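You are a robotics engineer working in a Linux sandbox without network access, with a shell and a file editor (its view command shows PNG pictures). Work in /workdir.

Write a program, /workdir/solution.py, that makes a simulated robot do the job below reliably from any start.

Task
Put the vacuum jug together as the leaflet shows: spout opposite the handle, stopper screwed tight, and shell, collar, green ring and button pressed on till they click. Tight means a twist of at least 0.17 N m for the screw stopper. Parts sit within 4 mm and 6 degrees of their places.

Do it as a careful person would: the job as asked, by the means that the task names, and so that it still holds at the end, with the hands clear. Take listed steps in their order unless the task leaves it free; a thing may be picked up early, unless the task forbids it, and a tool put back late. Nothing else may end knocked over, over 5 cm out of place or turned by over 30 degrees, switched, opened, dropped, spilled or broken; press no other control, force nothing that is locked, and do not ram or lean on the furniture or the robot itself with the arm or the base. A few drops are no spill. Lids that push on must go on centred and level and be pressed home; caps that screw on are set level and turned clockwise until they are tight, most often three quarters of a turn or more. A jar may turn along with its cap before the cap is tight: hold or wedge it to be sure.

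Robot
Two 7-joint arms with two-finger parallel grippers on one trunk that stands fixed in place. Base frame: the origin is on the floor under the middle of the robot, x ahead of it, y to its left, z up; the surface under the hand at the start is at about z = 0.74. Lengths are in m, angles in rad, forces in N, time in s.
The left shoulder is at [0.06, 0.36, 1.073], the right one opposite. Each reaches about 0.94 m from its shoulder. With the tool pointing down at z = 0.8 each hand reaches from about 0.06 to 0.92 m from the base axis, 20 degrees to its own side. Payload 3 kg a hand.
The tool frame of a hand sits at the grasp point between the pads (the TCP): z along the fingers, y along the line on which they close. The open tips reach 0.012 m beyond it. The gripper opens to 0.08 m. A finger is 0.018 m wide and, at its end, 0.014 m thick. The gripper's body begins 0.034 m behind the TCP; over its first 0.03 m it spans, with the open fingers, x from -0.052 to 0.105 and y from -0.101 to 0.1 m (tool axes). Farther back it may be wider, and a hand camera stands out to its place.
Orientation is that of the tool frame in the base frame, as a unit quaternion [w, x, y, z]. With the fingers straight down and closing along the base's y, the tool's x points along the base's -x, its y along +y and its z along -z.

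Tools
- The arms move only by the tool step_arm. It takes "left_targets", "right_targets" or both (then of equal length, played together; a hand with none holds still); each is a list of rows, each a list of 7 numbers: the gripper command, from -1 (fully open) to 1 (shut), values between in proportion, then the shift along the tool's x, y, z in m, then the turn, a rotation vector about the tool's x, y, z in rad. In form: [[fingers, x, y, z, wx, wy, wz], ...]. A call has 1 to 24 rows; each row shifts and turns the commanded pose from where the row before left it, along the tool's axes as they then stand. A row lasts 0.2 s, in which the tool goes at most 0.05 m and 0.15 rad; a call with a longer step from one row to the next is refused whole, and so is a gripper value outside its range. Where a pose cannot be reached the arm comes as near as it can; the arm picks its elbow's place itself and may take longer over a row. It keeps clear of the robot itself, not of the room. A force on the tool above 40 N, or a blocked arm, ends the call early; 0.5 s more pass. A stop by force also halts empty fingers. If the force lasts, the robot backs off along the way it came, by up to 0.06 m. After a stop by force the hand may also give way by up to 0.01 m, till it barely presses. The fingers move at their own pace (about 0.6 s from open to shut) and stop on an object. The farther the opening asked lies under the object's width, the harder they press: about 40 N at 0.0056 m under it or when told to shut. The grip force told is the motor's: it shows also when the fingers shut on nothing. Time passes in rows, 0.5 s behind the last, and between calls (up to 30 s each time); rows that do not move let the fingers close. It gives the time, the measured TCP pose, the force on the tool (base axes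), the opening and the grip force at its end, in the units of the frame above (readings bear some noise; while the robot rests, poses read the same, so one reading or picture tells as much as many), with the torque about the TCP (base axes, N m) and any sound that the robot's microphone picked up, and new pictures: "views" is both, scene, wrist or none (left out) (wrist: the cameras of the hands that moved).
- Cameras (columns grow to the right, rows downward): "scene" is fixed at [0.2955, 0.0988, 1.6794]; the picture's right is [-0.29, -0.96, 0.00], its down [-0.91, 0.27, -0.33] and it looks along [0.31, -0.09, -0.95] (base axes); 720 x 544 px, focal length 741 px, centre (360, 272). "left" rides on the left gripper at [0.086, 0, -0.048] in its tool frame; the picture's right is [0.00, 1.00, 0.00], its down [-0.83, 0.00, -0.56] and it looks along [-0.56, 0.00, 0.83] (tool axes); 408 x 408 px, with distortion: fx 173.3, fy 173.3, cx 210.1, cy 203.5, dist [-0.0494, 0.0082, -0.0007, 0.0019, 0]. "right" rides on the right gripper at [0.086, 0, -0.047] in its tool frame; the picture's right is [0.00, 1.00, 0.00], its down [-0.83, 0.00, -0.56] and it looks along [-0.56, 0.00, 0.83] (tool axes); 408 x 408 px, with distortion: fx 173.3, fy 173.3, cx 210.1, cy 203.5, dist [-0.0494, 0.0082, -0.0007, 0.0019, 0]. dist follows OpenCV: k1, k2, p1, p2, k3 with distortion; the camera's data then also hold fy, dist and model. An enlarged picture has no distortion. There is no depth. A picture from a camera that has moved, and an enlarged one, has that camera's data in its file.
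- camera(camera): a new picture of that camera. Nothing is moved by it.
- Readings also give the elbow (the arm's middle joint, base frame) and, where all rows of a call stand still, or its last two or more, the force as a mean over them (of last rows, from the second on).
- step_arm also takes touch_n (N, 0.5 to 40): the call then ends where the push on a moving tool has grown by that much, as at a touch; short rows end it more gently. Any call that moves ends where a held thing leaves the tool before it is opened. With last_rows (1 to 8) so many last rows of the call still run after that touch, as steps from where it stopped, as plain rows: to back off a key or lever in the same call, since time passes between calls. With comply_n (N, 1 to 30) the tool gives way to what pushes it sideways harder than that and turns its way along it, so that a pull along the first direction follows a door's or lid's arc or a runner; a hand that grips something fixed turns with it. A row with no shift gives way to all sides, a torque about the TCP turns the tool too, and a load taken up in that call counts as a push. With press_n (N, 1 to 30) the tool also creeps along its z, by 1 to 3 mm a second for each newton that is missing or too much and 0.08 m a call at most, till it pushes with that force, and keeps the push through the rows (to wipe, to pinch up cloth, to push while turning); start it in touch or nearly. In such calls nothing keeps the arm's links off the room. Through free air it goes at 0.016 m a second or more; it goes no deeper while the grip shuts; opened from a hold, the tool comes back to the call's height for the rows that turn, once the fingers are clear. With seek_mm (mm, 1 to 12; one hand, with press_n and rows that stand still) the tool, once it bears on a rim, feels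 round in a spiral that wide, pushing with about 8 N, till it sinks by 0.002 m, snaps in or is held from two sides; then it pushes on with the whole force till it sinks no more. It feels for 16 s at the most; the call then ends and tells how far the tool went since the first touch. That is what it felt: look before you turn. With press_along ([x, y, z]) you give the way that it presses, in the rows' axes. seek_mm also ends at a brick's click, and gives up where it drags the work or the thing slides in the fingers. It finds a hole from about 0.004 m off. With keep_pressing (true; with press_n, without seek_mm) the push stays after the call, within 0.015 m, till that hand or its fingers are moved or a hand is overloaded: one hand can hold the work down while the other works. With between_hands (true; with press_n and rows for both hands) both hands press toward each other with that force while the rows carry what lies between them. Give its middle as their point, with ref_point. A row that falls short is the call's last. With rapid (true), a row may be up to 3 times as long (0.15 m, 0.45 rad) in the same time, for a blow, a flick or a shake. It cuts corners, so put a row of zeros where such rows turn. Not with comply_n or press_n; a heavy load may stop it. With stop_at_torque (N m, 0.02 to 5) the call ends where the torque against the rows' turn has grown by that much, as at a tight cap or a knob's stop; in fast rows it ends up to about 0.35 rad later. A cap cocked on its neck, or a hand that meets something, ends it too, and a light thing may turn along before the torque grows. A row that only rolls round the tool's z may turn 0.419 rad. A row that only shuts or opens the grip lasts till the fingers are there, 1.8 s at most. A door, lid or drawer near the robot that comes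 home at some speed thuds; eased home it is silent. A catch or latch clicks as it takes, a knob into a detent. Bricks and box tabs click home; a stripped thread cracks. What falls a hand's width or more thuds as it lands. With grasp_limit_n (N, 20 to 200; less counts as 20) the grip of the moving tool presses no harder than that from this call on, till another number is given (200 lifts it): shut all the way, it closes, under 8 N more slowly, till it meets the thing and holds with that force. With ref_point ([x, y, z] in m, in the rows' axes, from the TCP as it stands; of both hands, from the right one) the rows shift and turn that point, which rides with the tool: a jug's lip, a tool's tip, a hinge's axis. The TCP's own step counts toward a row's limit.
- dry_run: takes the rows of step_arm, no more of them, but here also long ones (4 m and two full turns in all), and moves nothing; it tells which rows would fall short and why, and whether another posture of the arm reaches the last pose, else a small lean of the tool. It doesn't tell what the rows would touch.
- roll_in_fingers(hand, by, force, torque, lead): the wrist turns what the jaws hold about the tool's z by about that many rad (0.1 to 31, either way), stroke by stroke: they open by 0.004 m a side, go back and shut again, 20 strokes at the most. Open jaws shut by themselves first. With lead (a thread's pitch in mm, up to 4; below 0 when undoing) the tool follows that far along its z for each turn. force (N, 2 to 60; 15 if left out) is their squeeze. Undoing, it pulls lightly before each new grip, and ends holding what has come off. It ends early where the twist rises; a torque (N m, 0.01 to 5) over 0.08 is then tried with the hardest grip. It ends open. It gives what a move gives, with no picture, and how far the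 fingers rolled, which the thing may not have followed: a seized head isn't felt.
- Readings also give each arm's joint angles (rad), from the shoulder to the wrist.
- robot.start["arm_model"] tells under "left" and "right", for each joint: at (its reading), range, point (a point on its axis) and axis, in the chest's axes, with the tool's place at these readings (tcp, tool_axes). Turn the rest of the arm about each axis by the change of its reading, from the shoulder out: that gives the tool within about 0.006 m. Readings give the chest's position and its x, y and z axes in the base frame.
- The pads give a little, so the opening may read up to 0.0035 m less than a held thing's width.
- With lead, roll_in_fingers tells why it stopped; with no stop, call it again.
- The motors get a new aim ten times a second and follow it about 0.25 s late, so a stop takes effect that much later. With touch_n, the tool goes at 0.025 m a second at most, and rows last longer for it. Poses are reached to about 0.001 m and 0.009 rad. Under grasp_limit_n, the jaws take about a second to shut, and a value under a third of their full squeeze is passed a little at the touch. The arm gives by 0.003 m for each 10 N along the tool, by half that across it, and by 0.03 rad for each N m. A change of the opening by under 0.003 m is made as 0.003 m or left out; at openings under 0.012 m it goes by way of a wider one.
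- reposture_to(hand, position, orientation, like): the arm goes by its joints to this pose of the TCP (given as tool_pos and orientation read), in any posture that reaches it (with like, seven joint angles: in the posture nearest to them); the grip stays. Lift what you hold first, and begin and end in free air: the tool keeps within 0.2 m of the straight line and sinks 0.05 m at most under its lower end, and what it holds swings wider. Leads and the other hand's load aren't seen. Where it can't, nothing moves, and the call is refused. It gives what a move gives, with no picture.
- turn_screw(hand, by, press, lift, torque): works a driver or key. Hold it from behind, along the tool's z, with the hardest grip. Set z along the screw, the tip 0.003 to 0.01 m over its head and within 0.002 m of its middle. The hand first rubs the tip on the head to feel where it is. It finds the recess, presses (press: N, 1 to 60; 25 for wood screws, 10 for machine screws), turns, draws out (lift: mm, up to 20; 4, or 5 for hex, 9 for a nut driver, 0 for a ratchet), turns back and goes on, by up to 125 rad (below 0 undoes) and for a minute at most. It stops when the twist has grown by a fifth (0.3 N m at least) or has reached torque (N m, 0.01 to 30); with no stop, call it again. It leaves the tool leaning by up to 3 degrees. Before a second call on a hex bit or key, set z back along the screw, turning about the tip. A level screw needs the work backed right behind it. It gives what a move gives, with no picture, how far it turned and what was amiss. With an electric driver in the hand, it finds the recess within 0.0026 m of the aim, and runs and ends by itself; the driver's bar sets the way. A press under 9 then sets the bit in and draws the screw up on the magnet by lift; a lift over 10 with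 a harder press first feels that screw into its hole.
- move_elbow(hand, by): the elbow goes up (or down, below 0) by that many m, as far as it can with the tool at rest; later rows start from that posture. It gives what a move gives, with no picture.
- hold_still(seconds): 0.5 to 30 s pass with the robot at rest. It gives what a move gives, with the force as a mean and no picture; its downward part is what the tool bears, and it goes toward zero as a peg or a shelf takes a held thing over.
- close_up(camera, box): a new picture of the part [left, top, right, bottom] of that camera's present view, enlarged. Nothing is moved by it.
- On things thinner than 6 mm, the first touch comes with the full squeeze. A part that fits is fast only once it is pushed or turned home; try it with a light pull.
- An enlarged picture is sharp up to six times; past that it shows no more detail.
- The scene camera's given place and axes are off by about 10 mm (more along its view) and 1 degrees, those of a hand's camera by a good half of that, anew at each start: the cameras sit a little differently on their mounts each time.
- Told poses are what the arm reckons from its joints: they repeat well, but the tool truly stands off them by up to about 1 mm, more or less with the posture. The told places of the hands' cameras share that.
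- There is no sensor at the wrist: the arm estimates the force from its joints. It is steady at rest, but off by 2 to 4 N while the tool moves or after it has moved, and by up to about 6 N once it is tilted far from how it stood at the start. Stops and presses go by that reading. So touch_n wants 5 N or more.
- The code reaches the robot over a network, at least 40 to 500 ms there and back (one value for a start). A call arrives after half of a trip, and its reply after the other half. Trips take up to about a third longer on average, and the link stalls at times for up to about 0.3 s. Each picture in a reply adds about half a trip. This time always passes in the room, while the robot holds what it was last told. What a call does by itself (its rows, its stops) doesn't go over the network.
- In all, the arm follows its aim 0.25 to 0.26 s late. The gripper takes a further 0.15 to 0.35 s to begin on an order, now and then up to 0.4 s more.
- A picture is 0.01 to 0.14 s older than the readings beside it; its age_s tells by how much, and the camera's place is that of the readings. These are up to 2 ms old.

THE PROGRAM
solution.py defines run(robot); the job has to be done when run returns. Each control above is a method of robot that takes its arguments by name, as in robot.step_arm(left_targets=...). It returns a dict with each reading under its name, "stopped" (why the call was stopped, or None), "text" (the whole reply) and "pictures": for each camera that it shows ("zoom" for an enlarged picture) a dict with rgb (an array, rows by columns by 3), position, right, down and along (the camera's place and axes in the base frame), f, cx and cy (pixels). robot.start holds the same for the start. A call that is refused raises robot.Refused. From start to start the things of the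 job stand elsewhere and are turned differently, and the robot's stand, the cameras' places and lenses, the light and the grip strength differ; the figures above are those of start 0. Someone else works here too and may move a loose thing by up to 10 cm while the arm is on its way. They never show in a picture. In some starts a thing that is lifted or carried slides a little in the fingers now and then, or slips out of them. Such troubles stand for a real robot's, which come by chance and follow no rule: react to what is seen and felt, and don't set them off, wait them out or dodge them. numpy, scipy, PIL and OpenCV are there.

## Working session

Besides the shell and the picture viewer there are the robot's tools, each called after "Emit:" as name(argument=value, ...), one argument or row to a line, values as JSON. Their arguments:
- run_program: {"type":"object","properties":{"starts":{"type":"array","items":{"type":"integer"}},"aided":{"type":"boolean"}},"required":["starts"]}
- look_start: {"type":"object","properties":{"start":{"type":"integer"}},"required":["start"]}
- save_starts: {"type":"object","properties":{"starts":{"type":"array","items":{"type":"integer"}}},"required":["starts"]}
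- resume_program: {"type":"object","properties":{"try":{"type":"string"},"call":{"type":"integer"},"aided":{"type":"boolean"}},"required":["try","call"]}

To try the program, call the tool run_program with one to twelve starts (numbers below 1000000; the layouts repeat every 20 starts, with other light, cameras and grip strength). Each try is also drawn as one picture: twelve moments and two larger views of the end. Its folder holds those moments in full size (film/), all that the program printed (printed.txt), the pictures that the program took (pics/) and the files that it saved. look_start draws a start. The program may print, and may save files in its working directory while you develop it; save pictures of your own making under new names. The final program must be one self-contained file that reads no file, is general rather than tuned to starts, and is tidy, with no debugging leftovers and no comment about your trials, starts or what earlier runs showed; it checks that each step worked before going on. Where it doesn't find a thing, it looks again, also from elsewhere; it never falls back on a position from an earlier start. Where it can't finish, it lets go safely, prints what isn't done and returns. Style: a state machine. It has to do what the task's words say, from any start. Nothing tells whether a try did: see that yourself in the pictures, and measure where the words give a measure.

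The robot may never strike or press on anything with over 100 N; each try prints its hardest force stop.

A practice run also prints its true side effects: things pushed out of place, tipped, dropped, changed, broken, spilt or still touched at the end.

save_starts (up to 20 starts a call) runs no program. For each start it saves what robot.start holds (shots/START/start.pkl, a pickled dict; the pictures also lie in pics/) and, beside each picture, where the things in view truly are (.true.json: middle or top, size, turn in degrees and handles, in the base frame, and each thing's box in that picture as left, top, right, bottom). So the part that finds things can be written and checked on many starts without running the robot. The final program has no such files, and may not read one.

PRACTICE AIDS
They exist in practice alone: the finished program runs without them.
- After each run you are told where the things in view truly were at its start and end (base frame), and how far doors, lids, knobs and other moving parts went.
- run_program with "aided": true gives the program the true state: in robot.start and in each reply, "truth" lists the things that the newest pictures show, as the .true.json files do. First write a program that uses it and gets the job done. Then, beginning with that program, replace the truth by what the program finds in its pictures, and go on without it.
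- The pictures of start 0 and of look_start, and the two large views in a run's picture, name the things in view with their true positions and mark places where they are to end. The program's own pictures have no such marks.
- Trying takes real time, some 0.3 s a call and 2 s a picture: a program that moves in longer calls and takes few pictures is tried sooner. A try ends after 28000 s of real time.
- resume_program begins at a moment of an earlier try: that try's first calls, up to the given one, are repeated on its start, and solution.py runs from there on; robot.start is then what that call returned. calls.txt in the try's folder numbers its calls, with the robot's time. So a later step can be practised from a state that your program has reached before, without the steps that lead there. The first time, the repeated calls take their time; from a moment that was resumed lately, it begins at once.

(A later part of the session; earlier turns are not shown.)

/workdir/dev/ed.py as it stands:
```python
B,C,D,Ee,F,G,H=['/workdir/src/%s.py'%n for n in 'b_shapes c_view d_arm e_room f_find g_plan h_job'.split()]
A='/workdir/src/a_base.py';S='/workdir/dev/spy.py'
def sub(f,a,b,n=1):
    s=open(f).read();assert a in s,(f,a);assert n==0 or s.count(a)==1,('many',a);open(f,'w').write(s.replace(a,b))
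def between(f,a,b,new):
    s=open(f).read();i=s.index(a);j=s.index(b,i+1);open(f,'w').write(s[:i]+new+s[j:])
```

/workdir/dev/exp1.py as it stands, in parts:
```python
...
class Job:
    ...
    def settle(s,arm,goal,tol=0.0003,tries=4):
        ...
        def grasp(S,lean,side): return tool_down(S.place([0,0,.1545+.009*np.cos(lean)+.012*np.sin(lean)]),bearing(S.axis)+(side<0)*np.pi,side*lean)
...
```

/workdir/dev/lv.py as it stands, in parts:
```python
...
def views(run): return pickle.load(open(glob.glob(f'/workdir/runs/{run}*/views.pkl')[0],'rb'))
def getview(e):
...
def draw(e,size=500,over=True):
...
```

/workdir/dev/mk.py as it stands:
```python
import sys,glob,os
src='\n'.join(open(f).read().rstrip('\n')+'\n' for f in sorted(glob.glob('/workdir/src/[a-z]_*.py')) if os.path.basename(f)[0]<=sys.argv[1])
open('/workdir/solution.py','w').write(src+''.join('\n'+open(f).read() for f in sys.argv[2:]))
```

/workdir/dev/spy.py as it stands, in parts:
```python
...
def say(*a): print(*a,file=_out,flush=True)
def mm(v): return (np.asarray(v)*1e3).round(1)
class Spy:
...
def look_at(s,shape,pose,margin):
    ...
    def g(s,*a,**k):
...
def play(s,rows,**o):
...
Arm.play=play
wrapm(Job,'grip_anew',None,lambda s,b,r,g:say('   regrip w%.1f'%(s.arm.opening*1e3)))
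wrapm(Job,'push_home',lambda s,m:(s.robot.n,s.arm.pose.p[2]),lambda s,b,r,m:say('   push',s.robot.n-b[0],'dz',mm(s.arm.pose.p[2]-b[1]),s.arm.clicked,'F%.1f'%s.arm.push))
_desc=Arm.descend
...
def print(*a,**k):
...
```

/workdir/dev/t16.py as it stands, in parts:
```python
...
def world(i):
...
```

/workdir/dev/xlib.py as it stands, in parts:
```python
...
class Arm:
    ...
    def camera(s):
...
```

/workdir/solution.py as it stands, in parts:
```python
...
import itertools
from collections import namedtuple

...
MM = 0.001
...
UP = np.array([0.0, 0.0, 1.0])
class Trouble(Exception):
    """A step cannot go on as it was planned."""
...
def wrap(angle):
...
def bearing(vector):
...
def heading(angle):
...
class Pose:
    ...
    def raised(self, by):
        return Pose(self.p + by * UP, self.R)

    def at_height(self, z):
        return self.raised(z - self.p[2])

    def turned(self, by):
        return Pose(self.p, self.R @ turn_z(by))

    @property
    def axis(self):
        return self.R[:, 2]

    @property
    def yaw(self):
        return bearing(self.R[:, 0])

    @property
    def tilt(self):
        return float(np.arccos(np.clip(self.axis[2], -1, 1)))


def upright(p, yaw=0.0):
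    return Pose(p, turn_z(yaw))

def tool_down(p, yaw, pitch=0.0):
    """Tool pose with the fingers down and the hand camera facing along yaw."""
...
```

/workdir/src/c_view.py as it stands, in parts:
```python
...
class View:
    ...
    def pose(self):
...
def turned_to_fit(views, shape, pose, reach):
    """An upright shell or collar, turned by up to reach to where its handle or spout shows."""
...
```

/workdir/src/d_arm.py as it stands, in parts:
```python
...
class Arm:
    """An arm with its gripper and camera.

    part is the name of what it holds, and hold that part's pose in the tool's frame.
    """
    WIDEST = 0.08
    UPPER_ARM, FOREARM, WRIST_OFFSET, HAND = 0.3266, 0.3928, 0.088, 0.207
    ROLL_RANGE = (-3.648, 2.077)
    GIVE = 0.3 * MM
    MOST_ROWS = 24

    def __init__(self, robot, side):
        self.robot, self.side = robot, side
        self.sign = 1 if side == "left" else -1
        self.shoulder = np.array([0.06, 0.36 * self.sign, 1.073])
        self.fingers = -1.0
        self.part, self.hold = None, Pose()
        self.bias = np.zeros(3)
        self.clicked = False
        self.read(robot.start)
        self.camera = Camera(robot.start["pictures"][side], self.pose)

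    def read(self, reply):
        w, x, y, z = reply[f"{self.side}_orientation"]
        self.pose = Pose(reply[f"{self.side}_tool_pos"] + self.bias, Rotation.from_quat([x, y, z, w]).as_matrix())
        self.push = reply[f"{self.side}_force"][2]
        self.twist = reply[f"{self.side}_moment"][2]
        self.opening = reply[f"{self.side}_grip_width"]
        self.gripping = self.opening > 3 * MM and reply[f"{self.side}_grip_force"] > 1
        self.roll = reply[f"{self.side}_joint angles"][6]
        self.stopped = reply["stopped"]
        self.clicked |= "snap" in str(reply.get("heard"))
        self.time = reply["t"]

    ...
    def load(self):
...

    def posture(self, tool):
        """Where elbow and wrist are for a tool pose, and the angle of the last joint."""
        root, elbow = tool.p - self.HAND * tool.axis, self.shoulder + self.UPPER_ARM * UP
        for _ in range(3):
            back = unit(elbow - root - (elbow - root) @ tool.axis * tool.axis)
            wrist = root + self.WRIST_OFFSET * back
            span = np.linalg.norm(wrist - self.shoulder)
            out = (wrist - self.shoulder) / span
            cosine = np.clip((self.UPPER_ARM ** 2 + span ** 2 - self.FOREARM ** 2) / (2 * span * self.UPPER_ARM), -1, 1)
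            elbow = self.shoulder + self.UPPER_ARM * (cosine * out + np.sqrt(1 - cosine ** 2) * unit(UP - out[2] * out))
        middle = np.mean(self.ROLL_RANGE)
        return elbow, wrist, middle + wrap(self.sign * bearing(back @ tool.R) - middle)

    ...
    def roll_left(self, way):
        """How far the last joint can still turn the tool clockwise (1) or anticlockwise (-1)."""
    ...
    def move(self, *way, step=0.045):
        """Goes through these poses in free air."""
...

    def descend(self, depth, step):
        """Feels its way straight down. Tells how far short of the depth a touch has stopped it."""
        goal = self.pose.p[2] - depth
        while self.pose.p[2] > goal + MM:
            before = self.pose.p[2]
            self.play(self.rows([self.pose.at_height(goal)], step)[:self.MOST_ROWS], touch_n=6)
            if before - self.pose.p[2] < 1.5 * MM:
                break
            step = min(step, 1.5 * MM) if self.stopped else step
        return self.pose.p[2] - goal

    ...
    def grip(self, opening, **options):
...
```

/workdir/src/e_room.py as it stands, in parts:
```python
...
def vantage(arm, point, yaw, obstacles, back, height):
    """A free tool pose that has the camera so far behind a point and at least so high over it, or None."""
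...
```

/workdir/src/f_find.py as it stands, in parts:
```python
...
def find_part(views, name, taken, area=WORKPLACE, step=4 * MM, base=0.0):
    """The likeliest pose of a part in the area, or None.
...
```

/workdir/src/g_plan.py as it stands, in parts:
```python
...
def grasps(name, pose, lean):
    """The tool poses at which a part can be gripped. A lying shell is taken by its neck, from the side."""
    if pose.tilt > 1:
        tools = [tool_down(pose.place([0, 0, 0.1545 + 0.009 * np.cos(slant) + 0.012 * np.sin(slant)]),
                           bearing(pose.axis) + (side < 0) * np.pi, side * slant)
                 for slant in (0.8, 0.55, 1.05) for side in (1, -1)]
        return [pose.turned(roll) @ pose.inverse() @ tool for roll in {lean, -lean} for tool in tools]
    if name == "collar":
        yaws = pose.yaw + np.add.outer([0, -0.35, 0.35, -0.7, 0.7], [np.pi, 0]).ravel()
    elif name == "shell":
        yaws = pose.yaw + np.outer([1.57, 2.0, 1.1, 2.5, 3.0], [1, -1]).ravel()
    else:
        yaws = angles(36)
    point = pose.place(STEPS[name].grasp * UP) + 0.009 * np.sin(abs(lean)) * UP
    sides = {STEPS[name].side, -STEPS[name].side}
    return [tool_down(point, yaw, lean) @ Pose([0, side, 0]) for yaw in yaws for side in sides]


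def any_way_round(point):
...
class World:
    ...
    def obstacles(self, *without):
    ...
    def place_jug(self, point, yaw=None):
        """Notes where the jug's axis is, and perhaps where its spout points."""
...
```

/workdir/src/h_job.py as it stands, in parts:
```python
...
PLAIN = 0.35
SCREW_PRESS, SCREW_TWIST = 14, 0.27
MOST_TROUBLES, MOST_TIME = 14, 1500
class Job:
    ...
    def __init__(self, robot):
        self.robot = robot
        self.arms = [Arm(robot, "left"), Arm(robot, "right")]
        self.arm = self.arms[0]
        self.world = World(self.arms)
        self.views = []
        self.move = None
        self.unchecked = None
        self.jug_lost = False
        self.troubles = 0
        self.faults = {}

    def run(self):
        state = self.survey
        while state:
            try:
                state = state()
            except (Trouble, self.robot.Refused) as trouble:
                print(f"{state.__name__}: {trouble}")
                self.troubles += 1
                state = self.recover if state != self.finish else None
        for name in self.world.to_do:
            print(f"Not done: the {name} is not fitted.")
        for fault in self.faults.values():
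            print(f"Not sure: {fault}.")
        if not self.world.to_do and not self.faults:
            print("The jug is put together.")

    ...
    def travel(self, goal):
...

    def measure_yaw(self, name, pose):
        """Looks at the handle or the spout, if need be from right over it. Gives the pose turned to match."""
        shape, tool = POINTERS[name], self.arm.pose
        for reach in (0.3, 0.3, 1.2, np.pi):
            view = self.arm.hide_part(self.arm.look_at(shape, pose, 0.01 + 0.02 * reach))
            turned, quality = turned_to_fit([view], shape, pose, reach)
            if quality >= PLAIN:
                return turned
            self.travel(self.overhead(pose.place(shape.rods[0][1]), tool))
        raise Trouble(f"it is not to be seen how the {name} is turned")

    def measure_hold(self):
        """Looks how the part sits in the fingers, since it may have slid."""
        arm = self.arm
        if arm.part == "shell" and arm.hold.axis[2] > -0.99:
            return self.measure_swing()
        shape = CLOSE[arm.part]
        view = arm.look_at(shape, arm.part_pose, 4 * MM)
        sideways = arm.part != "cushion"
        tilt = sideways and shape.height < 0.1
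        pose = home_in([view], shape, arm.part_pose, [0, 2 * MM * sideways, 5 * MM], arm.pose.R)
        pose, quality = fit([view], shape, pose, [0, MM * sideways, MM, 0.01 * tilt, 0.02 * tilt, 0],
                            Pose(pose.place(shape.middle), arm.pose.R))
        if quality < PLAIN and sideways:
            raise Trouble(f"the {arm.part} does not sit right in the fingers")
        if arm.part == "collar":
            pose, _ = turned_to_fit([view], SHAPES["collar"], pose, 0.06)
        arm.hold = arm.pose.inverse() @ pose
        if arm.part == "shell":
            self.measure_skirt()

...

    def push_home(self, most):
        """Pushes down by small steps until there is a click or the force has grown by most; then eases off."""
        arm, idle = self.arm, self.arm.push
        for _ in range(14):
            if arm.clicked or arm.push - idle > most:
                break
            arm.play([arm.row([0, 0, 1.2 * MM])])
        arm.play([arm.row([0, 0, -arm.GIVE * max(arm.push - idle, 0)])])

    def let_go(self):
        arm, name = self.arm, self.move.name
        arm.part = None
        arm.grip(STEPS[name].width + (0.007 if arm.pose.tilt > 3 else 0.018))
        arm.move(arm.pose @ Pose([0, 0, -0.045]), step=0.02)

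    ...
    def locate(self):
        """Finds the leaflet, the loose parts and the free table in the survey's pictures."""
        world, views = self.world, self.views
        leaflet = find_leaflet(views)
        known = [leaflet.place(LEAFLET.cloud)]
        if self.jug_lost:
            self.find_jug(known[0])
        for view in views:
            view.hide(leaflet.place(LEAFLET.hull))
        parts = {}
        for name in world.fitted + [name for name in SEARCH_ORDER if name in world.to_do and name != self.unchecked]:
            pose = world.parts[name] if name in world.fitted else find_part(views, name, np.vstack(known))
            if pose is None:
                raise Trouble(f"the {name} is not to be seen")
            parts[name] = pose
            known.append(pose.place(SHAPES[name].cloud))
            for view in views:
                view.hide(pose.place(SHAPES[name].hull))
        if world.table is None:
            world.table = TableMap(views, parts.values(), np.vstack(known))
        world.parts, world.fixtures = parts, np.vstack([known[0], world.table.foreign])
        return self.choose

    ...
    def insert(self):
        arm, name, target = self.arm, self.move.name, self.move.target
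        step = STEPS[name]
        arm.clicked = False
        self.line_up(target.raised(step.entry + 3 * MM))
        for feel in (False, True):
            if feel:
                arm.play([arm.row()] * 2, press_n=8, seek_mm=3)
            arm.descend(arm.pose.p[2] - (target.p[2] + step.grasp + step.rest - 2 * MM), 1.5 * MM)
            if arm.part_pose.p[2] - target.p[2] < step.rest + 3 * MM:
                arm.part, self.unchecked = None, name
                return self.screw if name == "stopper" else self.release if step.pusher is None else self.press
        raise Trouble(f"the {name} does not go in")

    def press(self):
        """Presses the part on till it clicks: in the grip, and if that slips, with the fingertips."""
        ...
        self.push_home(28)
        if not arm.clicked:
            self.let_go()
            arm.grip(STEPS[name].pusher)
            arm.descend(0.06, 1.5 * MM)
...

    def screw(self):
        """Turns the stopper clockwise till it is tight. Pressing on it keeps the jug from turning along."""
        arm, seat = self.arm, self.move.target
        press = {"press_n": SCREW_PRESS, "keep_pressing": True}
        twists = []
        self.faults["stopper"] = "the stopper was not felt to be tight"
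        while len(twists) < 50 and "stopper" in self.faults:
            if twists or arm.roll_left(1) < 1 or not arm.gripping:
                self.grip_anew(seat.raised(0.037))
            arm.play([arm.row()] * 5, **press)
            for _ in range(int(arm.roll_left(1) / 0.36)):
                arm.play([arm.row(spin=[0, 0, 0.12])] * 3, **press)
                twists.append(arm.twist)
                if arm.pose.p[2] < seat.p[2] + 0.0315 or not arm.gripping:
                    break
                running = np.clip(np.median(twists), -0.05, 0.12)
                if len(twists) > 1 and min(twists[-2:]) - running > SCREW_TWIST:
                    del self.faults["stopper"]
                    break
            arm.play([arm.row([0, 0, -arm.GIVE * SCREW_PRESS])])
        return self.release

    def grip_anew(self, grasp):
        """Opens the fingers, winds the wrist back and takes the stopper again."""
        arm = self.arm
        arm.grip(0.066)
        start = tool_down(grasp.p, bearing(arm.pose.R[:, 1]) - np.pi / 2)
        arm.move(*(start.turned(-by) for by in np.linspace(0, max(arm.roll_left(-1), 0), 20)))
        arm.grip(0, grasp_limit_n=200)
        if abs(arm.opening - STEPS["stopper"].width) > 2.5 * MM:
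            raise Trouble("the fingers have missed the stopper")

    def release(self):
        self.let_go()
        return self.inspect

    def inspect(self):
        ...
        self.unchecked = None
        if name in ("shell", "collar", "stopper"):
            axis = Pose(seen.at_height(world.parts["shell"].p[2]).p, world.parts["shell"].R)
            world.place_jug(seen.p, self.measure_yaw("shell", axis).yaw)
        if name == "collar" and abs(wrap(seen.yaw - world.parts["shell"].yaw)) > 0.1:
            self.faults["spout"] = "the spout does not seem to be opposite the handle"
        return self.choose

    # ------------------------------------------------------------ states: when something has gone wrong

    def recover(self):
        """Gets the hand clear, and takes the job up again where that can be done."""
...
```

Emit:
resume_program(
  try="028_start42",
  call=317,
  aided=true,
)

```text
start 42: the program ran to its end; ended at 624 s after 10 calls; force stops 0; side effects: vj stopper is still touched; picture: runs/029_start42/film.png
truly, at the start (base frame, m): jug foot middle [0.514, 0.07, 0.757], turned -94.0 degrees; liner cushion middle [0.59, 0.192, 0.748], turned -89.0 degrees; mirrored flask liner middle [0.639, 0.284, 0.822], turned 173.0 degrees; neck seal middle [0.649, 0.009, 0.747], turned 31.0 degrees; tea leaf basket middle [0.63, -0.142, 0.781], turned -138.0 degrees; steel jug shell middle [0.335, 0.266, 0.781], turned -28.0 degrees; spout collar middle [0.516, -0.076, 0.763], turned 125.0 degrees; screw stopper middle [0.378, 0.038, 0.762], turned -166.0 degrees; marker ring middle [0.426, -0.2, 0.745], turned 109.0 degrees; pouring button middle [0.603, -0.064, 0.751], turned -112.0 degrees; oval serving board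 middle [0.618, -0.46, 0.832], turned -90.0 degrees; jug leaflet middle [0.826, -0.054, 0.873], turned -96.0 degrees; oval serving board middle [0.676, -0.46, 0.832], turned -90.0 degrees; oval serving board middle [0.734, -0.46, 0.832], turned -90.0 degrees; board holder middle [0.704, -0.46, 0.777], turned -90.0 degrees; oval serving board middle [0.792, -0.46, 0.832], turned -90.0 degrees
truly, at the end (base frame, m): jug foot middle [0.516, 0.069, 0.757], turned -94.0 degrees; steel jug shell middle [0.525, 0.092, 0.84], turned -110.0 degrees; spout collar middle [0.513, 0.06, 0.934], turned -113.0 degrees; screw stopper middle [0.517, 0.069, 0.966], turned 153.0 degrees; marker ring middle [0.426, -0.2, 0.745], turned 109.0 degrees; pouring button middle [0.382, -0.087, 0.751], turned -52.0 degrees; jug leaflet middle [0.826, -0.054, 0.873], turned -96.0 degrees; oval serving board middle [0.618, -0.46, 0.832], turned -90.0 degrees
start [516.5  69.1 980.6] [0.3, 1.2, -1.0] [-0.05, 0.06, -0.03] None stopped in row 3 (left hand): the force on the tool changed by as much as was asked; the commanded pose now lies on the row's line, as far along as the tool got
foot [515.  70. 757.] t0.0 shell [524.  93. 840.] t0.0 collar [512.  60. 934.] t0.0 stopper [516.  69. 966.] t0.0

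p [516.4  69.1 980.5] [-0.2, 1.4, 1.9] [-0.06, 0.05, -0.03] None None
p [516.6  68.9 980.5] [-1.0, 2.2, 3.3] [-0.18, 0.0, -0.03] None None
p [516.4  69.1 980.4] [-1.1, 2.9, 5.7] [-0.15, 0.03, -0.02] None None
p [516.4  69.  980.4] [-1.4, 2.9, 7.6] [-0.13, 0.04, -0.01] None None
p [516.6  69.  980.3] [-2.0, 3.2, 10.0] [-0.12, 0.08, 0.0] None None
p [516.7  68.8 980.3] [-2.4, 3.5, 12.3] [-0.1, 0.08, 0.0] None None
foot [516.  69. 757.] t0.0 shell [525.  92. 840.] t0.0 collar [513.  60. 934.] t0.0 stopper [517.  69. 966.] t0.0
```

```bash
cd /workdir && cat > dev/r5.py <<'E'

np.set_printoptions(suppress=True, precision=2, linewidth=200)
def run(robot):
    def tr(o): return ' '.join('%s %s y%.0f t%.1f'%(t['name'].split()[-1],(np.array(t['centre'])*1e3).round(1),t['yaw'],t['tilt']) for t in (o['truth'].values() if isinstance(o['truth'],dict) else o['truth']) if t['name'].split()[-1] in('stopper','collar','shell','foot'))
    def show(tag,o): print(tag,np.array(o['left_tool_pos'])*1e3,o['left_force'],o['left_moment'],o.get('heard'),o['stopped'])
    o=robot.step_arm(left_targets=[[1,0,0,0,0,0,0]]*5,press_n=14,keep_pressing=True);show('press',o)
    print(tr(robot.camera(camera='left')))
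    for i in range(5):
        o=robot.step_arm(left_targets=[[1,0,0,0,0,0,0.12]]*3,press_n=14,keep_pressing=True);show('t',o)
    print(tr(robot.camera(camera='left')))
    o=robot.step_arm(left_targets=[[1,0,0,-0.0042,0,0,0]]);show('back',o)
    o=robot.step_arm(left_targets=[[-0.65,0,0,0,0,0,0]]);show('open',o)
    o=robot.step_arm(left_targets=[[-0.65,0,0,0,0,0,0]]*2);show('still',o)
    print(tr(robot.camera(camera='left')))
E
python3 dev/mk.py a dev/r5.py
```

```text
(no output)
```

Emit:
resume_program(
  try="028_start42",
  call=317,
  aided=true,
)

```text
start 42: the program ran to its end; ended at 631 s after 12 calls; force stops 0; side effects: none; picture: runs/030_start42/film.png
truly, at the start (base frame, m): jug foot middle [0.514, 0.07, 0.757], turned -94.0 degrees; liner cushion middle [0.59, 0.192, 0.748], turned -89.0 degrees; mirrored flask liner middle [0.639, 0.284, 0.822], turned 173.0 degrees; neck seal middle [0.649, 0.009, 0.747], turned 31.0 degrees; tea leaf basket middle [0.63, -0.142, 0.781], turned -138.0 degrees; steel jug shell middle [0.335, 0.266, 0.781], turned -28.0 degrees; spout collar middle [0.516, -0.076, 0.763], turned 125.0 degrees; screw stopper middle [0.378, 0.038, 0.762], turned -166.0 degrees; marker ring middle [0.426, -0.2, 0.745], turned 109.0 degrees; pouring button middle [0.603, -0.064, 0.751], turned -112.0 degrees; oval serving board middle [0.618, -0.46, 0.832], turned -90.0 degrees; jug leaflet middle [0.826, -0.054, 0.873], turned -96.0 degrees; oval serving board middle [0.676, -0.46, 0.832], turned -90.0 degrees; oval serving board middle [0.734, -0.46, 0.832], turned -90.0 degrees; board holder middle [0.704, -0.46, 0.777], turned -90.0 degrees; oval serving board middle [0.792, -0.46, 0.832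], turned -90.0 degrees
truly, at the end (base frame, m): jug foot middle [0.516, 0.069, 0.757], turned -94.0 degrees; steel jug shell middle [0.526, 0.092, 0.84], turned -112.0 degrees; spout collar middle [0.513, 0.06, 0.934], turned -114.0 degrees; screw stopper middle [0.517, 0.069, 0.965], turned 49.0 degrees; marker ring middle [0.426, -0.2, 0.745], turned 109.0 degrees; pouring button middle [0.382, -0.087, 0.751], turned -52.0 degrees; jug leaflet middle [0.826, -0.054, 0.873], turned -96.0 degrees; oval serving board middle [0.618, -0.46, 0.832], turned -90.0 degrees
press [517.4  68.2 980.7] [-2.3, 2.2, 14.2] [0.16, 0.09, -0.03] pop None
foot [515.  70. 757.] y-94 t0.0 shell [525.  92. 840.] y-110 t1.0 collar [513.  60. 934.] y-113 t1.0 stopper [517.  69. 966.] y153 t1.0
t [517.6  67.9 980.4] [-2.8, 1.9, 11.5] [-0.15, 0.08, -0.03] None None
t [517.5  68.6 979.7] [-2.0, 3.3, 12.8] [-0.12, 0.28, -0.07] None None
t [517.7  68.8 979.4] [-3.9, 3.2, 15.6] [-0.09, 0.29, -0.06] None None
t [517.7  68.7 979.2] [-0.7, 0.5, 11.3] [0.29, 0.08, -0.15] None None
t [517.7  68.5 978.8] [-0.5, 2.8, 13.2] [0.16, 0.13, -0.14] None None
foot [516.  69. 757.] y-94 t0.0 shell [526.  92. 840.] y-112 t0.0 collar [513.  60. 933.] y-114 t0.0 stopper [517.  69. 965.] y49 t0.0
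back [517.7  68.6 978.8] [-0.4, 0.0, 5.1] [0.05, 0.0, -0.06] None None
open [517.8  68.6 978.8] [-0.5, -0.3, -1.7] [0.05, -0.06, -0.07] None None
still [517.8  68.5 978.9] [-0.5, -0.3, -1.6] [0.05, -0.06, -0.08] None None
foot [516.  69. 757.] y-94 t0.0 shell [526.  92. 840.] y-112 t0.0 collar [513.  60. 934.] y-114 t0.0 stopper [517.  69. 965.] y49 t0.0
```

```bash
cd /workdir && cat > dev/r5.py <<'E'

np.set_printoptions(suppress=True, precision=2, linewidth=200)
def run(robot):
    def tr(o): return ' '.join('%s %s y%.0f t%.1f'%(t['name'].split()[-1],(np.array(t['centre'])*1e3).round(1),t['yaw'],t['tilt']) for t in (o['truth'].values() if isinstance(o['truth'],dict) else o['truth']) if t['name'].split()[-1] in('stopper','collar','shell','foot'))
    def show(tag,o):
        print(tag,np.array(o['left_tool_pos'])*1e3,o['left_force'],o['left_moment'],o.get('heard') or '',o['stopped'] or '');return o.get('heard')
    w,x,y,z=robot.start['left_orientation'];R=Rotation.from_quat([x,y,z,w]).as_matrix()
    def go(d,**k): return robot.step_arm(left_targets=[[1,*map(float,np.array(d)*1e-3@R),0,0,0]],**k)
    for i in range(5): h=show('p',go([0,0,-1.5]))
    for i in range(8):
        if h: break
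        h=show('side',go([.5,-.5,0]))
    print(tr(robot.camera(camera='left')))
    for i in range(14):
        if h: break
        h=show('side',go([-.7,.7,0]))
    print(tr(robot.camera(camera='left')))
E
python3 dev/mk.py a dev/r5.py
```

```text
(no output)
```

Emit:
resume_program(
  try="028_start42",
  call=317,
  aided=true,
)

```text
start 42: the program ran to its end; ended at 625 s after 10 calls; force stops 0; side effects: vj stopper is still touched; picture: runs/031_start42/film.png
truly, at the start (base frame, m): jug foot middle [0.514, 0.07, 0.757], turned -94.0 degrees; liner cushion middle [0.59, 0.192, 0.748], turned -89.0 degrees; mirrored flask liner middle [0.639, 0.284, 0.822], turned 173.0 degrees; neck seal middle [0.649, 0.009, 0.747], turned 31.0 degrees; tea leaf basket middle [0.63, -0.142, 0.781], turned -138.0 degrees; steel jug shell middle [0.335, 0.266, 0.781], turned -28.0 degrees; spout collar middle [0.516, -0.076, 0.763], turned 125.0 degrees; screw stopper middle [0.378, 0.038, 0.762], turned -166.0 degrees; marker ring middle [0.426, -0.2, 0.745], turned 109.0 degrees; pouring button middle [0.603, -0.064, 0.751], turned -112.0 degrees; oval serving board middle [0.618, -0.46, 0.832], turned -90.0 degrees; jug leaflet middle [0.826, -0.054, 0.873], turned -96.0 degrees; oval serving board middle [0.676, -0.46, 0.832], turned -90.0 degrees; oval serving board middle [0.734, -0.46, 0.832], turned -90.0 degrees; board holder middle [0.704, -0.46, 0.777], turned -90.0 degrees; oval serving board middle [0.792, -0.46, 0.832], turned -90.0 degrees
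truly, at the end (base frame, m): jug foot middle [0.516, 0.069, 0.757], turned -94.0 degrees; steel jug shell middle [0.526, 0.091, 0.84], turned -110.0 degrees; spout collar middle [0.514, 0.058, 0.934], turned -113.0 degrees; screw stopper middle [0.519, 0.067, 0.966], turned 153.0 degrees; marker ring middle [0.426, -0.2, 0.745], turned 109.0 degrees; pouring button middle [0.382, -0.087, 0.751], turned -52.0 degrees; jug leaflet middle [0.826, -0.054, 0.873], turned -96.0 degrees; oval serving board middle [0.618, -0.46, 0.832], turned -90.0 degrees
p [516.3  69.1 980.5] [-0.2, 1.4, 1.8] [-0.06, 0.03, -0.03]  
p [516.5  69.  980.5] [-1.7, 1.8, 5.8] [-0.01, 0.05, -0.04]  
p [516.5  69.  980.4] [-1.8, 2.1, 7.3] [0.01, 0.07, -0.05]  
p [516.7  68.8 980.4] [-2.5, 2.2, 11.7] [0.02, 0.09, -0.04]  
p [517.   68.6 980.4] [-3.3, 2.4, 14.3] [-0.02, 0.08, -0.05]  
side [517.3  68.3 980.2] [-2.7, 2.8, 13.7] [-0.01, 0.04, -0.06]  
side [517.7  67.9 980.3] [-3.2, 3.4, 15.3] [0.04, 0.07, -0.05]  
side [518.6  67.3 980.5] [-3.8, 3.2, 13.8] [-0.1, 0.05, -0.05] pop 
foot [516.  69. 757.] y-94 t0.0 shell [526.  91. 841.] y-110 t1.0 collar [514.  58. 934.] y-113 t1.0 stopper [519.  67. 966.] y153 t1.0
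foot [516.  69. 757.] y-94 t0.0 shell [526.  91. 840.] y-110 t1.0 collar [514.  58. 934.] y-113 t1.0 stopper [519.  67. 966.] y153 t1.0
```

```bash
cd /workdir && cat > dev/r5.py <<'E'

np.set_printoptions(suppress=True, precision=2, linewidth=200)
def run(robot):
    def tr(o): return ' '.join('%s %s y%.0f t%.1f'%(t['name'].split()[-1],(np.array(t['centre'])*1e3).round(1),t['yaw'],t['tilt']) for t in (o['truth'].values() if isinstance(o['truth'],dict) else o['truth']) if t['name'].split()[-1] in('stopper','shell','foot'))
    def show(tag,o):
        print(tag,np.array(o['left_tool_pos'])*1e3,o['left_force'],o['left_moment'],o.get('heard') or '',o['stopped'] or '');return o.get('heard')
    w,x,y,z=robot.start['left_orientation'];R=Rotation.from_quat([x,y,z,w]).as_matrix()
    def go(d,**k): return robot.step_arm(left_targets=[[1,*map(float,np.array(d)*1e-3@R),0,0,0]],**k)
    u=np.array([-.84,.54,0])
    for i in range(7): h=show('p',go(np.array([0,0,-1.8])+.36*u))
    print(tr(robot.camera(camera='left')))
    for i in range(5): h=show('u',go(np.array([0,0,1.8])-.36*u))
    for i in range(6):
        if h: break
        h=show('side',go(-u))
    print(tr(robot.camera(camera='left')))
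    for i in range(12):
        if h: break
        h=show('side',go(u))
    print(tr(robot.camera(camera='left')))
E
python3 dev/mk.py a dev/r5.py
```

```text
(no output)
```

Emit:
resume_program(
  try="028_start42",
  call=317,
  aided=true,
)

```text
start 42: the program ran to its end; ended at 649 s after 33 calls; force stops 0; side effects: vj stopper is still touched; picture: runs/032_start42/film.png
truly, at the start (base frame, m): jug foot middle [0.514, 0.07, 0.757], turned -94.0 degrees; liner cushion middle [0.59, 0.192, 0.748], turned -89.0 degrees; mirrored flask liner middle [0.639, 0.284, 0.822], turned 173.0 degrees; neck seal middle [0.649, 0.009, 0.747], turned 31.0 degrees; tea leaf basket middle [0.63, -0.142, 0.781], turned -138.0 degrees; steel jug shell middle [0.335, 0.266, 0.781], turned -28.0 degrees; spout collar middle [0.516, -0.076, 0.763], turned 125.0 degrees; screw stopper middle [0.378, 0.038, 0.762], turned -166.0 degrees; marker ring middle [0.426, -0.2, 0.745], turned 109.0 degrees; pouring button middle [0.603, -0.064, 0.751], turned -112.0 degrees; oval serving board middle [0.618, -0.46, 0.832], turned -90.0 degrees; jug leaflet middle [0.826, -0.054, 0.873], turned -96.0 degrees; oval serving board middle [0.676, -0.46, 0.832], turned -90.0 degrees; oval serving board middle [0.734, -0.46, 0.832], turned -90.0 degrees; board holder middle [0.704, -0.46, 0.777], turned -90.0 degrees; oval serving board middle [0.792, -0.46, 0.832], turned -90.0 degrees
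truly, at the end (base frame, m): jug foot middle [0.516, 0.069, 0.758], turned -94.0 degrees; steel jug shell middle [0.523, 0.093, 0.841], turned -111.0 degrees; spout collar middle [0.509, 0.062, 0.935], turned -113.0 degrees; screw stopper middle [0.513, 0.071, 0.967], turned 153.0 degrees; marker ring middle [0.426, -0.2, 0.745], turned 109.0 degrees; pouring button middle [0.382, -0.087, 0.751], turned -52.0 degrees; jug leaflet middle [0.826, -0.054, 0.873], turned -96.0 degrees; oval serving board middle [0.618, -0.46, 0.832], turned -90.0 degrees
p [516.4  69.1 980.5] [-0.6, 1.7, 3.8] [-0.04, 0.08, -0.03]  
p [516.4  69.  980.4] [-1.0, 2.1, 6.0] [-0.02, 0.07, -0.03]  
p [515.9  69.4 980.2] [-1.6, 1.5, 10.1] [0.03, 0.0, -0.04]  
p [515.9  69.4 980.2] [-1.2, 1.0, 13.8] [0.06, -0.02, -0.04]  
p [516.   69.3 980.2] [-1.8, 1.3, 16.9] [0.09, 0.04, -0.03]  
p [515.9  69.4 980.1] [-0.5, 0.6, 19.6] [0.08, 0.04, -0.04]  
p [516.   69.3 980.1] [-0.9, 0.9, 24.1] [0.08, 0.05, -0.03]  
foot [516.  70. 757.] y-94 t0.0 shell [524.  92. 840.] y-110 t0.0 stopper [516.  69. 966.] y153 t0.0
u [516.   69.2 980.1] [-0.2, 0.5, 19.8] [0.04, 0.01, -0.04]  
u [516.3  69.  980.1] [-1.7, 1.2, 18.1] [0.0, -0.04, -0.06]  
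u [516.3  69.1 980.2] [-1.0, 1.4, 14.0] [-0.06, -0.06, 0.01]  
u [516.3  69.1 980.2] [-0.4, 0.8, 9.2] [-0.1, -0.09, 0.0]  
u [516.5  68.9 980.1] [-1.4, 1.1, 5.2] [-0.12, -0.08, 0.02]  
side [516.6  68.8 980.1] [-1.3, 1.1, 5.5] [-0.06, -0.03, 0.03]  
side [517.5  68.2 980.5] [-2.6, 2.6, 6.4] [-0.08, 0.02, 0.02]  
side [518.2  67.7 980.5] [-3.1, 2.7, 8.6] [-0.02, 0.12, 0.03]  
side [518.7  67.3 980.5] [-2.7, 3.2, 8.5] [-0.05, 0.18, 0.05]  
side [519.9  66.3 980.8] [-2.1, 2.8, 8.5] [0.03, 0.28, 0.0]  
side [520.6  65.8 981. ] [-1.9, 2.6, 8.0] [0.01, 0.3, -0.07]  
foot [517.  69. 758.] y-94 t1.0 shell [527.  91. 841.] y-110 t1.0 stopper [520.  66. 967.] y153 t1.0
side [520.3  66.1 980.8] [-1.7, 2.3, 7.7] [-0.06, 0.23, -0.06]  
side [519.6  66.8 980.6] [-1.3, 2.3, 5.8] [-0.22, 0.06, -0.12]  
side [519.   67.  980.2] [-1.5, 2.6, 4.7] [-0.33, -0.08, -0.11]  
side [517.9  68.  980.1] [-1.3, 2.4, 3.1] [-0.35, -0.09, -0.11]  
side [517.5  68.3 980. ] [0.0, 1.4, 2.9] [-0.32, -0.15, -0.09]  
side [517.3  68.5 980.1] [1.7, -0.7, 3.4] [-0.24, -0.17, -0.07]  
side [517.   68.8 980.2] [2.6, -1.5, 3.6] [-0.2, -0.16, -0.08]  
side [515.6  69.9 980.6] [3.0, -2.1, 4.3] [-0.1, -0.22, -0.12]  
side [515.4  70.1 980.6] [3.6, -2.6, 6.7] [-0.05, -0.27, -0.11]  
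side [514.2  70.6 980.5] [3.1, -1.4, 5.2] [-0.18, -0.37, -0.05]  
side [513.7  71.1 980.8] [2.6, -1.6, 5.4] [-0.17, -0.36, -0.12]  
side [512.7  71.4 981.1] [2.4, -0.5, 5.6] [-0.16, -0.4, -0.14]  
foot [516.  69. 758.] y-94 t1.0 shell [523.  93. 841.] y-111 t1.0 stopper [513.  71. 967.] y153 t1.0
```

```bash
cd /workdir && sed -n '/^pick.*collar.*fits/,/^press/p' runs/028_start42/log.txt | head -22; sed -n '/missed the stopper/,/^carry/p' runs/028_start44/log.txt; python3 - <<'E'
import sys;sys.path.insert(0,'dev')
from lv import *
ims=[]
for run,I in (('028_start42',(83,84,87,88)),('028_start44',(101,102))):
    V=views(run)
    for i in I: ims.append(draw(V[i],520))
cv2.imwrite('v/a.png',np.vstack([np.hstack(ims[:3]),np.hstack(ims[3:])]))
E
```

```text
pick c224 t448 collar right fits gap 20 lean 0.00
   measure collar [ 1.2  3.  -0.7] z-0.7 tilt 0.000 q 0.86 0.86 0.73 0.86 0.71 v82
   yaw collar 126.3 d0.3 q 0.54 v83
   descend 35.3 short 0.4 F-1.1
   hold [-0.   0.5 -0.9] [ -3.1  -2.2 -16.7] w58.4 q 0.72 0.40 v84
carry c235 t471
aim c235 t471 collar right fits gap 30 lean 0.01
   measure seal [-0.3  3.   0.7] z179.7 tilt 0.000 q 0.89 0.89 0.72 0.88 0.75 v86
insert c239 t480
   hold [ 0. -0.  0.] [-1.4  1.4 -4.3] w58.4 q 0.68 0.47 v87
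   hold [ 0. -0.  0.] [ 0.   1.9 -2.3] w58.4 q 0.66 0.44 v88
   lined [ 0.2 -0.   0.1] [6.2 0.6]
      # 245 touch z207.4 F-0.3 w58.4
   descend 27.4 short 2.4 F-0.3
press c245 t491
!! pick: the fingers have missed the stopper
recover c290 t558
survey c293 t563
locate c310 t594
    foot[582 -13] cush[582 -13] line[582 -13] shel[582 -13] seal[582 -13] coll[582 -13] bask[582 -13] ring[ 502 -234] butt[ 301 -122] stop[442 -76]
choose c310 t594
pick c310 t594 stopper right fits gap 30 lean 0.00
   measure stopper [0.5 1.5 0.8] z0.8 tilt 0.000 q 0.91 0.91 0.82 0.91 0.78 v112
   descend 35.4 short -0.3 F1.3
   hold [-0.   0.   0.3] [1.3 0.4 0. ] w50.6 q 0.84 v113
carry c320 t622
```

View /workdir/v/a.png

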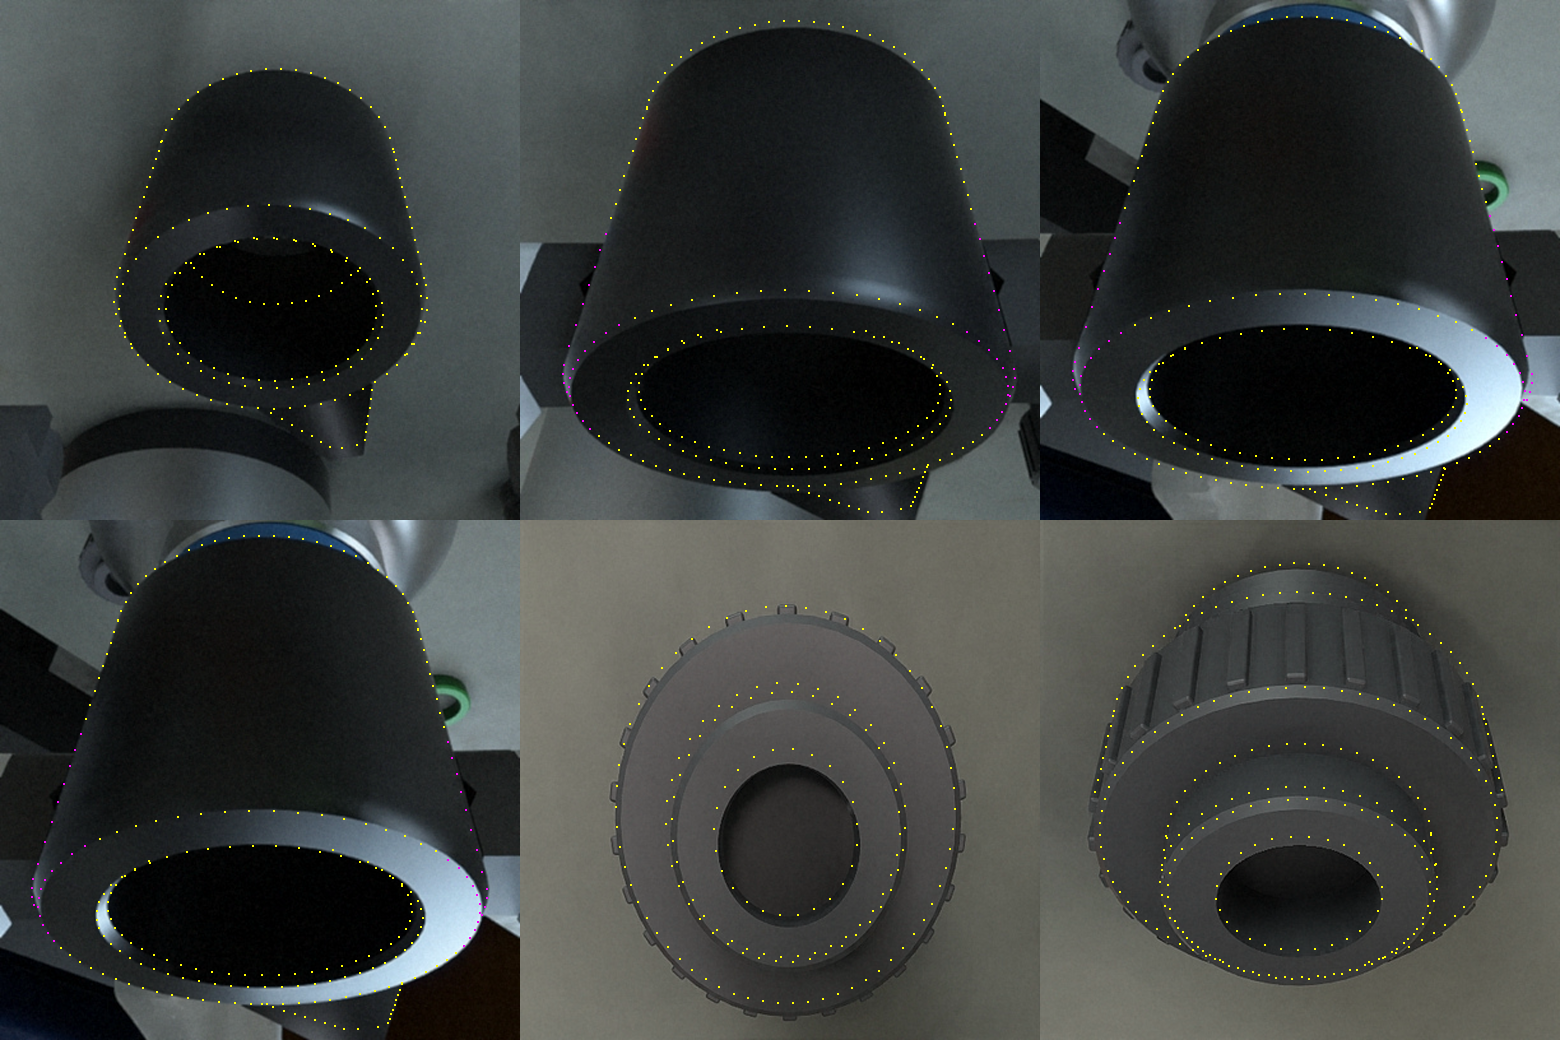

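```bash
cd /workdir && python3 - <<'E'
import sys;sys.path.insert(0,'dev')
from ed import *
sub(A,'from collections import namedtuple','from collections import Counter, namedtuple')
sub(D,'''        self.clicked = False
''','''        self.heard = Counter()
''')
sub(D,'''        self.clicked |= "snap" in str(reply.get("heard"))
''','''        self.heard.update(str(reply.get("heard")).split(", "))
''')
sub(D,'    GIVE = 0.3 * MM\n','    GIVE = 0.4 * MM\n')
sub(D,'''    def posture(self, tool):''','''    @property
    def press_way(self):
        """The way (tool axes) to press straight down; the arm gives outward under the load."""
        return (0.2 * heading(bearing(self.shoulder - self.pose.p)) - UP) @ self.pose.R

    def posture(self, tool):''')
sub(D,'''    def descend(self''','''    def settle(self, goal):
        """Corrects what a contact or the joints' friction has left of an error in the pose."""
        for _ in range(3):
            if np.linalg.norm(self.pose.p - goal.p) > 0.6 * MM:
                self.move(goal)

    def descend(self''')
between(H,'    def push_home(self','    def let_go(self','''    @property
    def unlatched(self):
        """How many joints have still to click, by what was heard."""
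        return self.clicks_due + sum(arm.heard["pop"] - arm.heard["snap"] for arm in self.arms)

    def push_home(self, most):
        """Pushes down by small steps until all has clicked or the force has grown by most; then eases off."""
        arm, idle = self.arm, self.arm.push
        for _ in range(14):
            if self.unlatched <= 0 or arm.push - idle > most:
                break
            arm.play([arm.row(1.3 * MM * arm.press_way)])
        arm.play([arm.row(-arm.GIVE * max(arm.push - idle, 0) * arm.press_way)])

''')
sub(H,'''        self.faults = {}
''','''        self.clicks_due = 0
        self.twists = []
        self.faults = {}
''')
sub(H,'''        arm.clicked = False
''','''        self.clicks_due = len([name for name in self.world.fitted + [name] if name in STEPS and STEPS[name].pusher is not None])
''')
sub(H,'''        if not arm.clicked:
            self.let_go()''','''        if self.unlatched > 0:
            self.let_go()''')
sub(H,'''        if not arm.clicked:
            self.faults[name] = f"the {name} was pressed on but no click was heard"
''','')
sub(H,'''        for fault in self.faults.values():''','''        if self.unlatched > 0:
            self.faults["click"] = "a joint was not heard to click"
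        for fault in self.faults.values():''')
between(H,'    def screw(self)','    def release(self)','''    def screw(self):
        """Turns the stopper clockwise till it is tight. Pressing on it keeps the jug from turning along."""
        arm, seat, twists = self.arm, self.move.target, self.twists
        self.faults["stopper"] = "the stopper was not felt to be tight"
        for regrip in range(6):
            if regrip or arm.roll_left(1) < 1 or not arm.gripping:
                self.grip_anew(seat.raised(0.037))
            if self.unlatched > 0:
                self.push_home(26)
            pressing = self.unlatched
            for stroke in range(int(arm.roll_left(1) / 0.36) + 1):
                rows = [arm.row(spin=[0, 0, 0.12])] * 3 if stroke else [arm.row()] * 5
                arm.play(rows, press_n=SCREW_PRESS, press_along=arm.press_way.tolist(), keep_pressing=True)
                if arm.pose.p[2] < seat.p[2] + 0.0315 or not arm.gripping or self.unlatched > pressing:
                    break
                twists += [arm.twist] * bool(stroke)
                if len(twists) > 8 and np.mean(twists[-3:]) - np.median(twists[:-3]) > SCREW_TWIST:
                    del self.faults["stopper"]
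                    break
            arm.play([arm.row(-arm.GIVE * SCREW_PRESS * arm.press_way)])
            if "stopper" not in self.faults:
                break
        return self.release

    def grip_anew(self, grasp):
        """Opens the fingers, winds the wrist back and takes the stopper again."""
        arm = self.arm
        arm.grip(0.066)
        start, back = tool_down(grasp.p, bearing(arm.pose.R[:, 1]) - np.pi / 2), max(arm.roll_left(-1), 0)
        arm.move(*(start.turned(-by) for by in np.linspace(0, back, 20)))
        arm.settle(start.turned(-back))
        arm.grip(0, grasp_limit_n=200)
        if abs(arm.opening - STEPS["stopper"].width) > 2.5 * MM:
            raise Trouble("the fingers have missed the stopper")

''')
sub(H,'SCREW_PRESS, SCREW_TWIST = 14, 0.27','SCREW_PRESS, SCREW_TWIST = 10, 0.26')
between(H,'    def measure_yaw(self','    def measure_hold(self','''    def measure_yaw(self, name, pose):
        """Looks at the handle or the spout, if need be from high above. Gives the pose turned to match."""
        arm, shape = self.arm, POINTERS[name]
        turned, quality = turned_to_fit([arm.look_at(shape, pose, 0.015)], shape, pose, 0.3)
        for swing in (0.0, 0.8, -1.6):
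            yaw = bearing(arm.pose.R[:, 1]) - np.pi / 2 + swing
            tool = quality < PLAIN and vantage(arm, top(name, pose), yaw, self.world.obstacles(), 0.025, 0.22)
            if tool:
                self.travel(tool)
                turned, quality = turned_to_fit([arm.look_at(CLOSE[name], pose, 0.07)], shape, pose, np.pi)
                turned, quality = turned_to_fit([arm.look_at(shape, turned, 0.015)], shape, turned, 0.1)
        if quality < PLAIN:
            raise Trouble(f"it is not to be seen how the {name} is turned")
        return turned

''')
sub(H,'view = arm.look_at(shape, arm.part_pose, 4 * MM)','view = arm.look_at(SHAPES["collar"] if arm.part == "collar" else shape, arm.part_pose, 4 * MM)')
sub(H,'''        if name == "collar":
            seen = self.measure_yaw(name, upright(seen.p, seat.yaw))
        world.fitted.append(name)
        self.unchecked = None
        if name in ("shell", "collar", "stopper"):
            axis = Pose(seen.at_height(world.parts["shell"].p[2]).p, world.parts["shell"].R)
            world.place_jug(seen.p, self.measure_yaw("shell", axis).yaw)
        if name == "collar" and abs(wrap(seen.yaw - world.parts["shell"].yaw)) > 0.1:
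            self.faults["spout"] = "the spout does not seem to be opposite the handle"
        return self.choose
''','''        if name in ("shell", "collar", "stopper"):
            shell = self.measure_yaw("shell", Pose(seen.at_height(world.parts["shell"].p[2]).p, world.parts["shell"].R))
            if name == "collar" and abs(wrap(self.measure_yaw(name, upright(seen.p, seat.yaw)).yaw - shell.yaw)) > 0.1:
                self.faults["spout"] = "the spout does not seem to be opposite the handle"
            world.parts["shell"] = shell
        world.fitted.append(name)
        world.place_jug(seen.p if name in ("shell", "collar", "stopper") else world.parts["foot"].p)
        self.unchecked = None
        return self.choose
''')
sub(H,'find_part(views, name, np.vstack(known))','find_part(views, name, np.vstack([*known, world.fixtures]))')
sub(S,"s.arm.clicked,'F%.1f'%s.arm.push))","s.unlatched,'F%.1f'%s.arm.push))")
sub(S,"say('   regrip w%.1f'%(s.arm.opening*1e3))","say('   regrip w%.1f'%(s.arm.opening*1e3),mm(s.arm.pose.p-g.p))")
E
python3 dev/mk.py h dev/spy.py; python3 -c "import ast;ast.parse(open('solution.py').read())"
cat > dev/sum.py <<'E'
# summary of runs: sum.py 033
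import sys,glob,re
for d in sorted(glob.glob(f'/workdir/runs/{sys.argv[1]}_start*')):
    L=open(d+'/log.txt').read().split('\n')
    ev=[];state=''
    for l in L:
        if re.match(r'[a-z_]+ c\d+',l): state=l;
        if re.match(r'(pick|aim) ',l): part=l.split()[3]
        if 'since the first touch' in l: ev.append('seek:'+part)
        if re.search('pop|thud|crack|leant|blocked|force on the tool was|above',l): ev.append(state.split()[0]+':'+re.sub(r'.*# ','',l)[:110])
        if l.startswith('!!') and 'put together' not in l: ev.append(state.split()[1]+l[2:90])
    moves=[l.split()[3][:4]+l.split()[4][0].upper()+('' if 'fits' in l else '~') for l in L if l.startswith('pick ')]
    print(d.split('/')[-1],state,' '.join(moves));[print('      ',e) for e in ev[:int(sys.argv[2]) if len(sys.argv)>2 else 8]]
E
```

```text
(no output)
```

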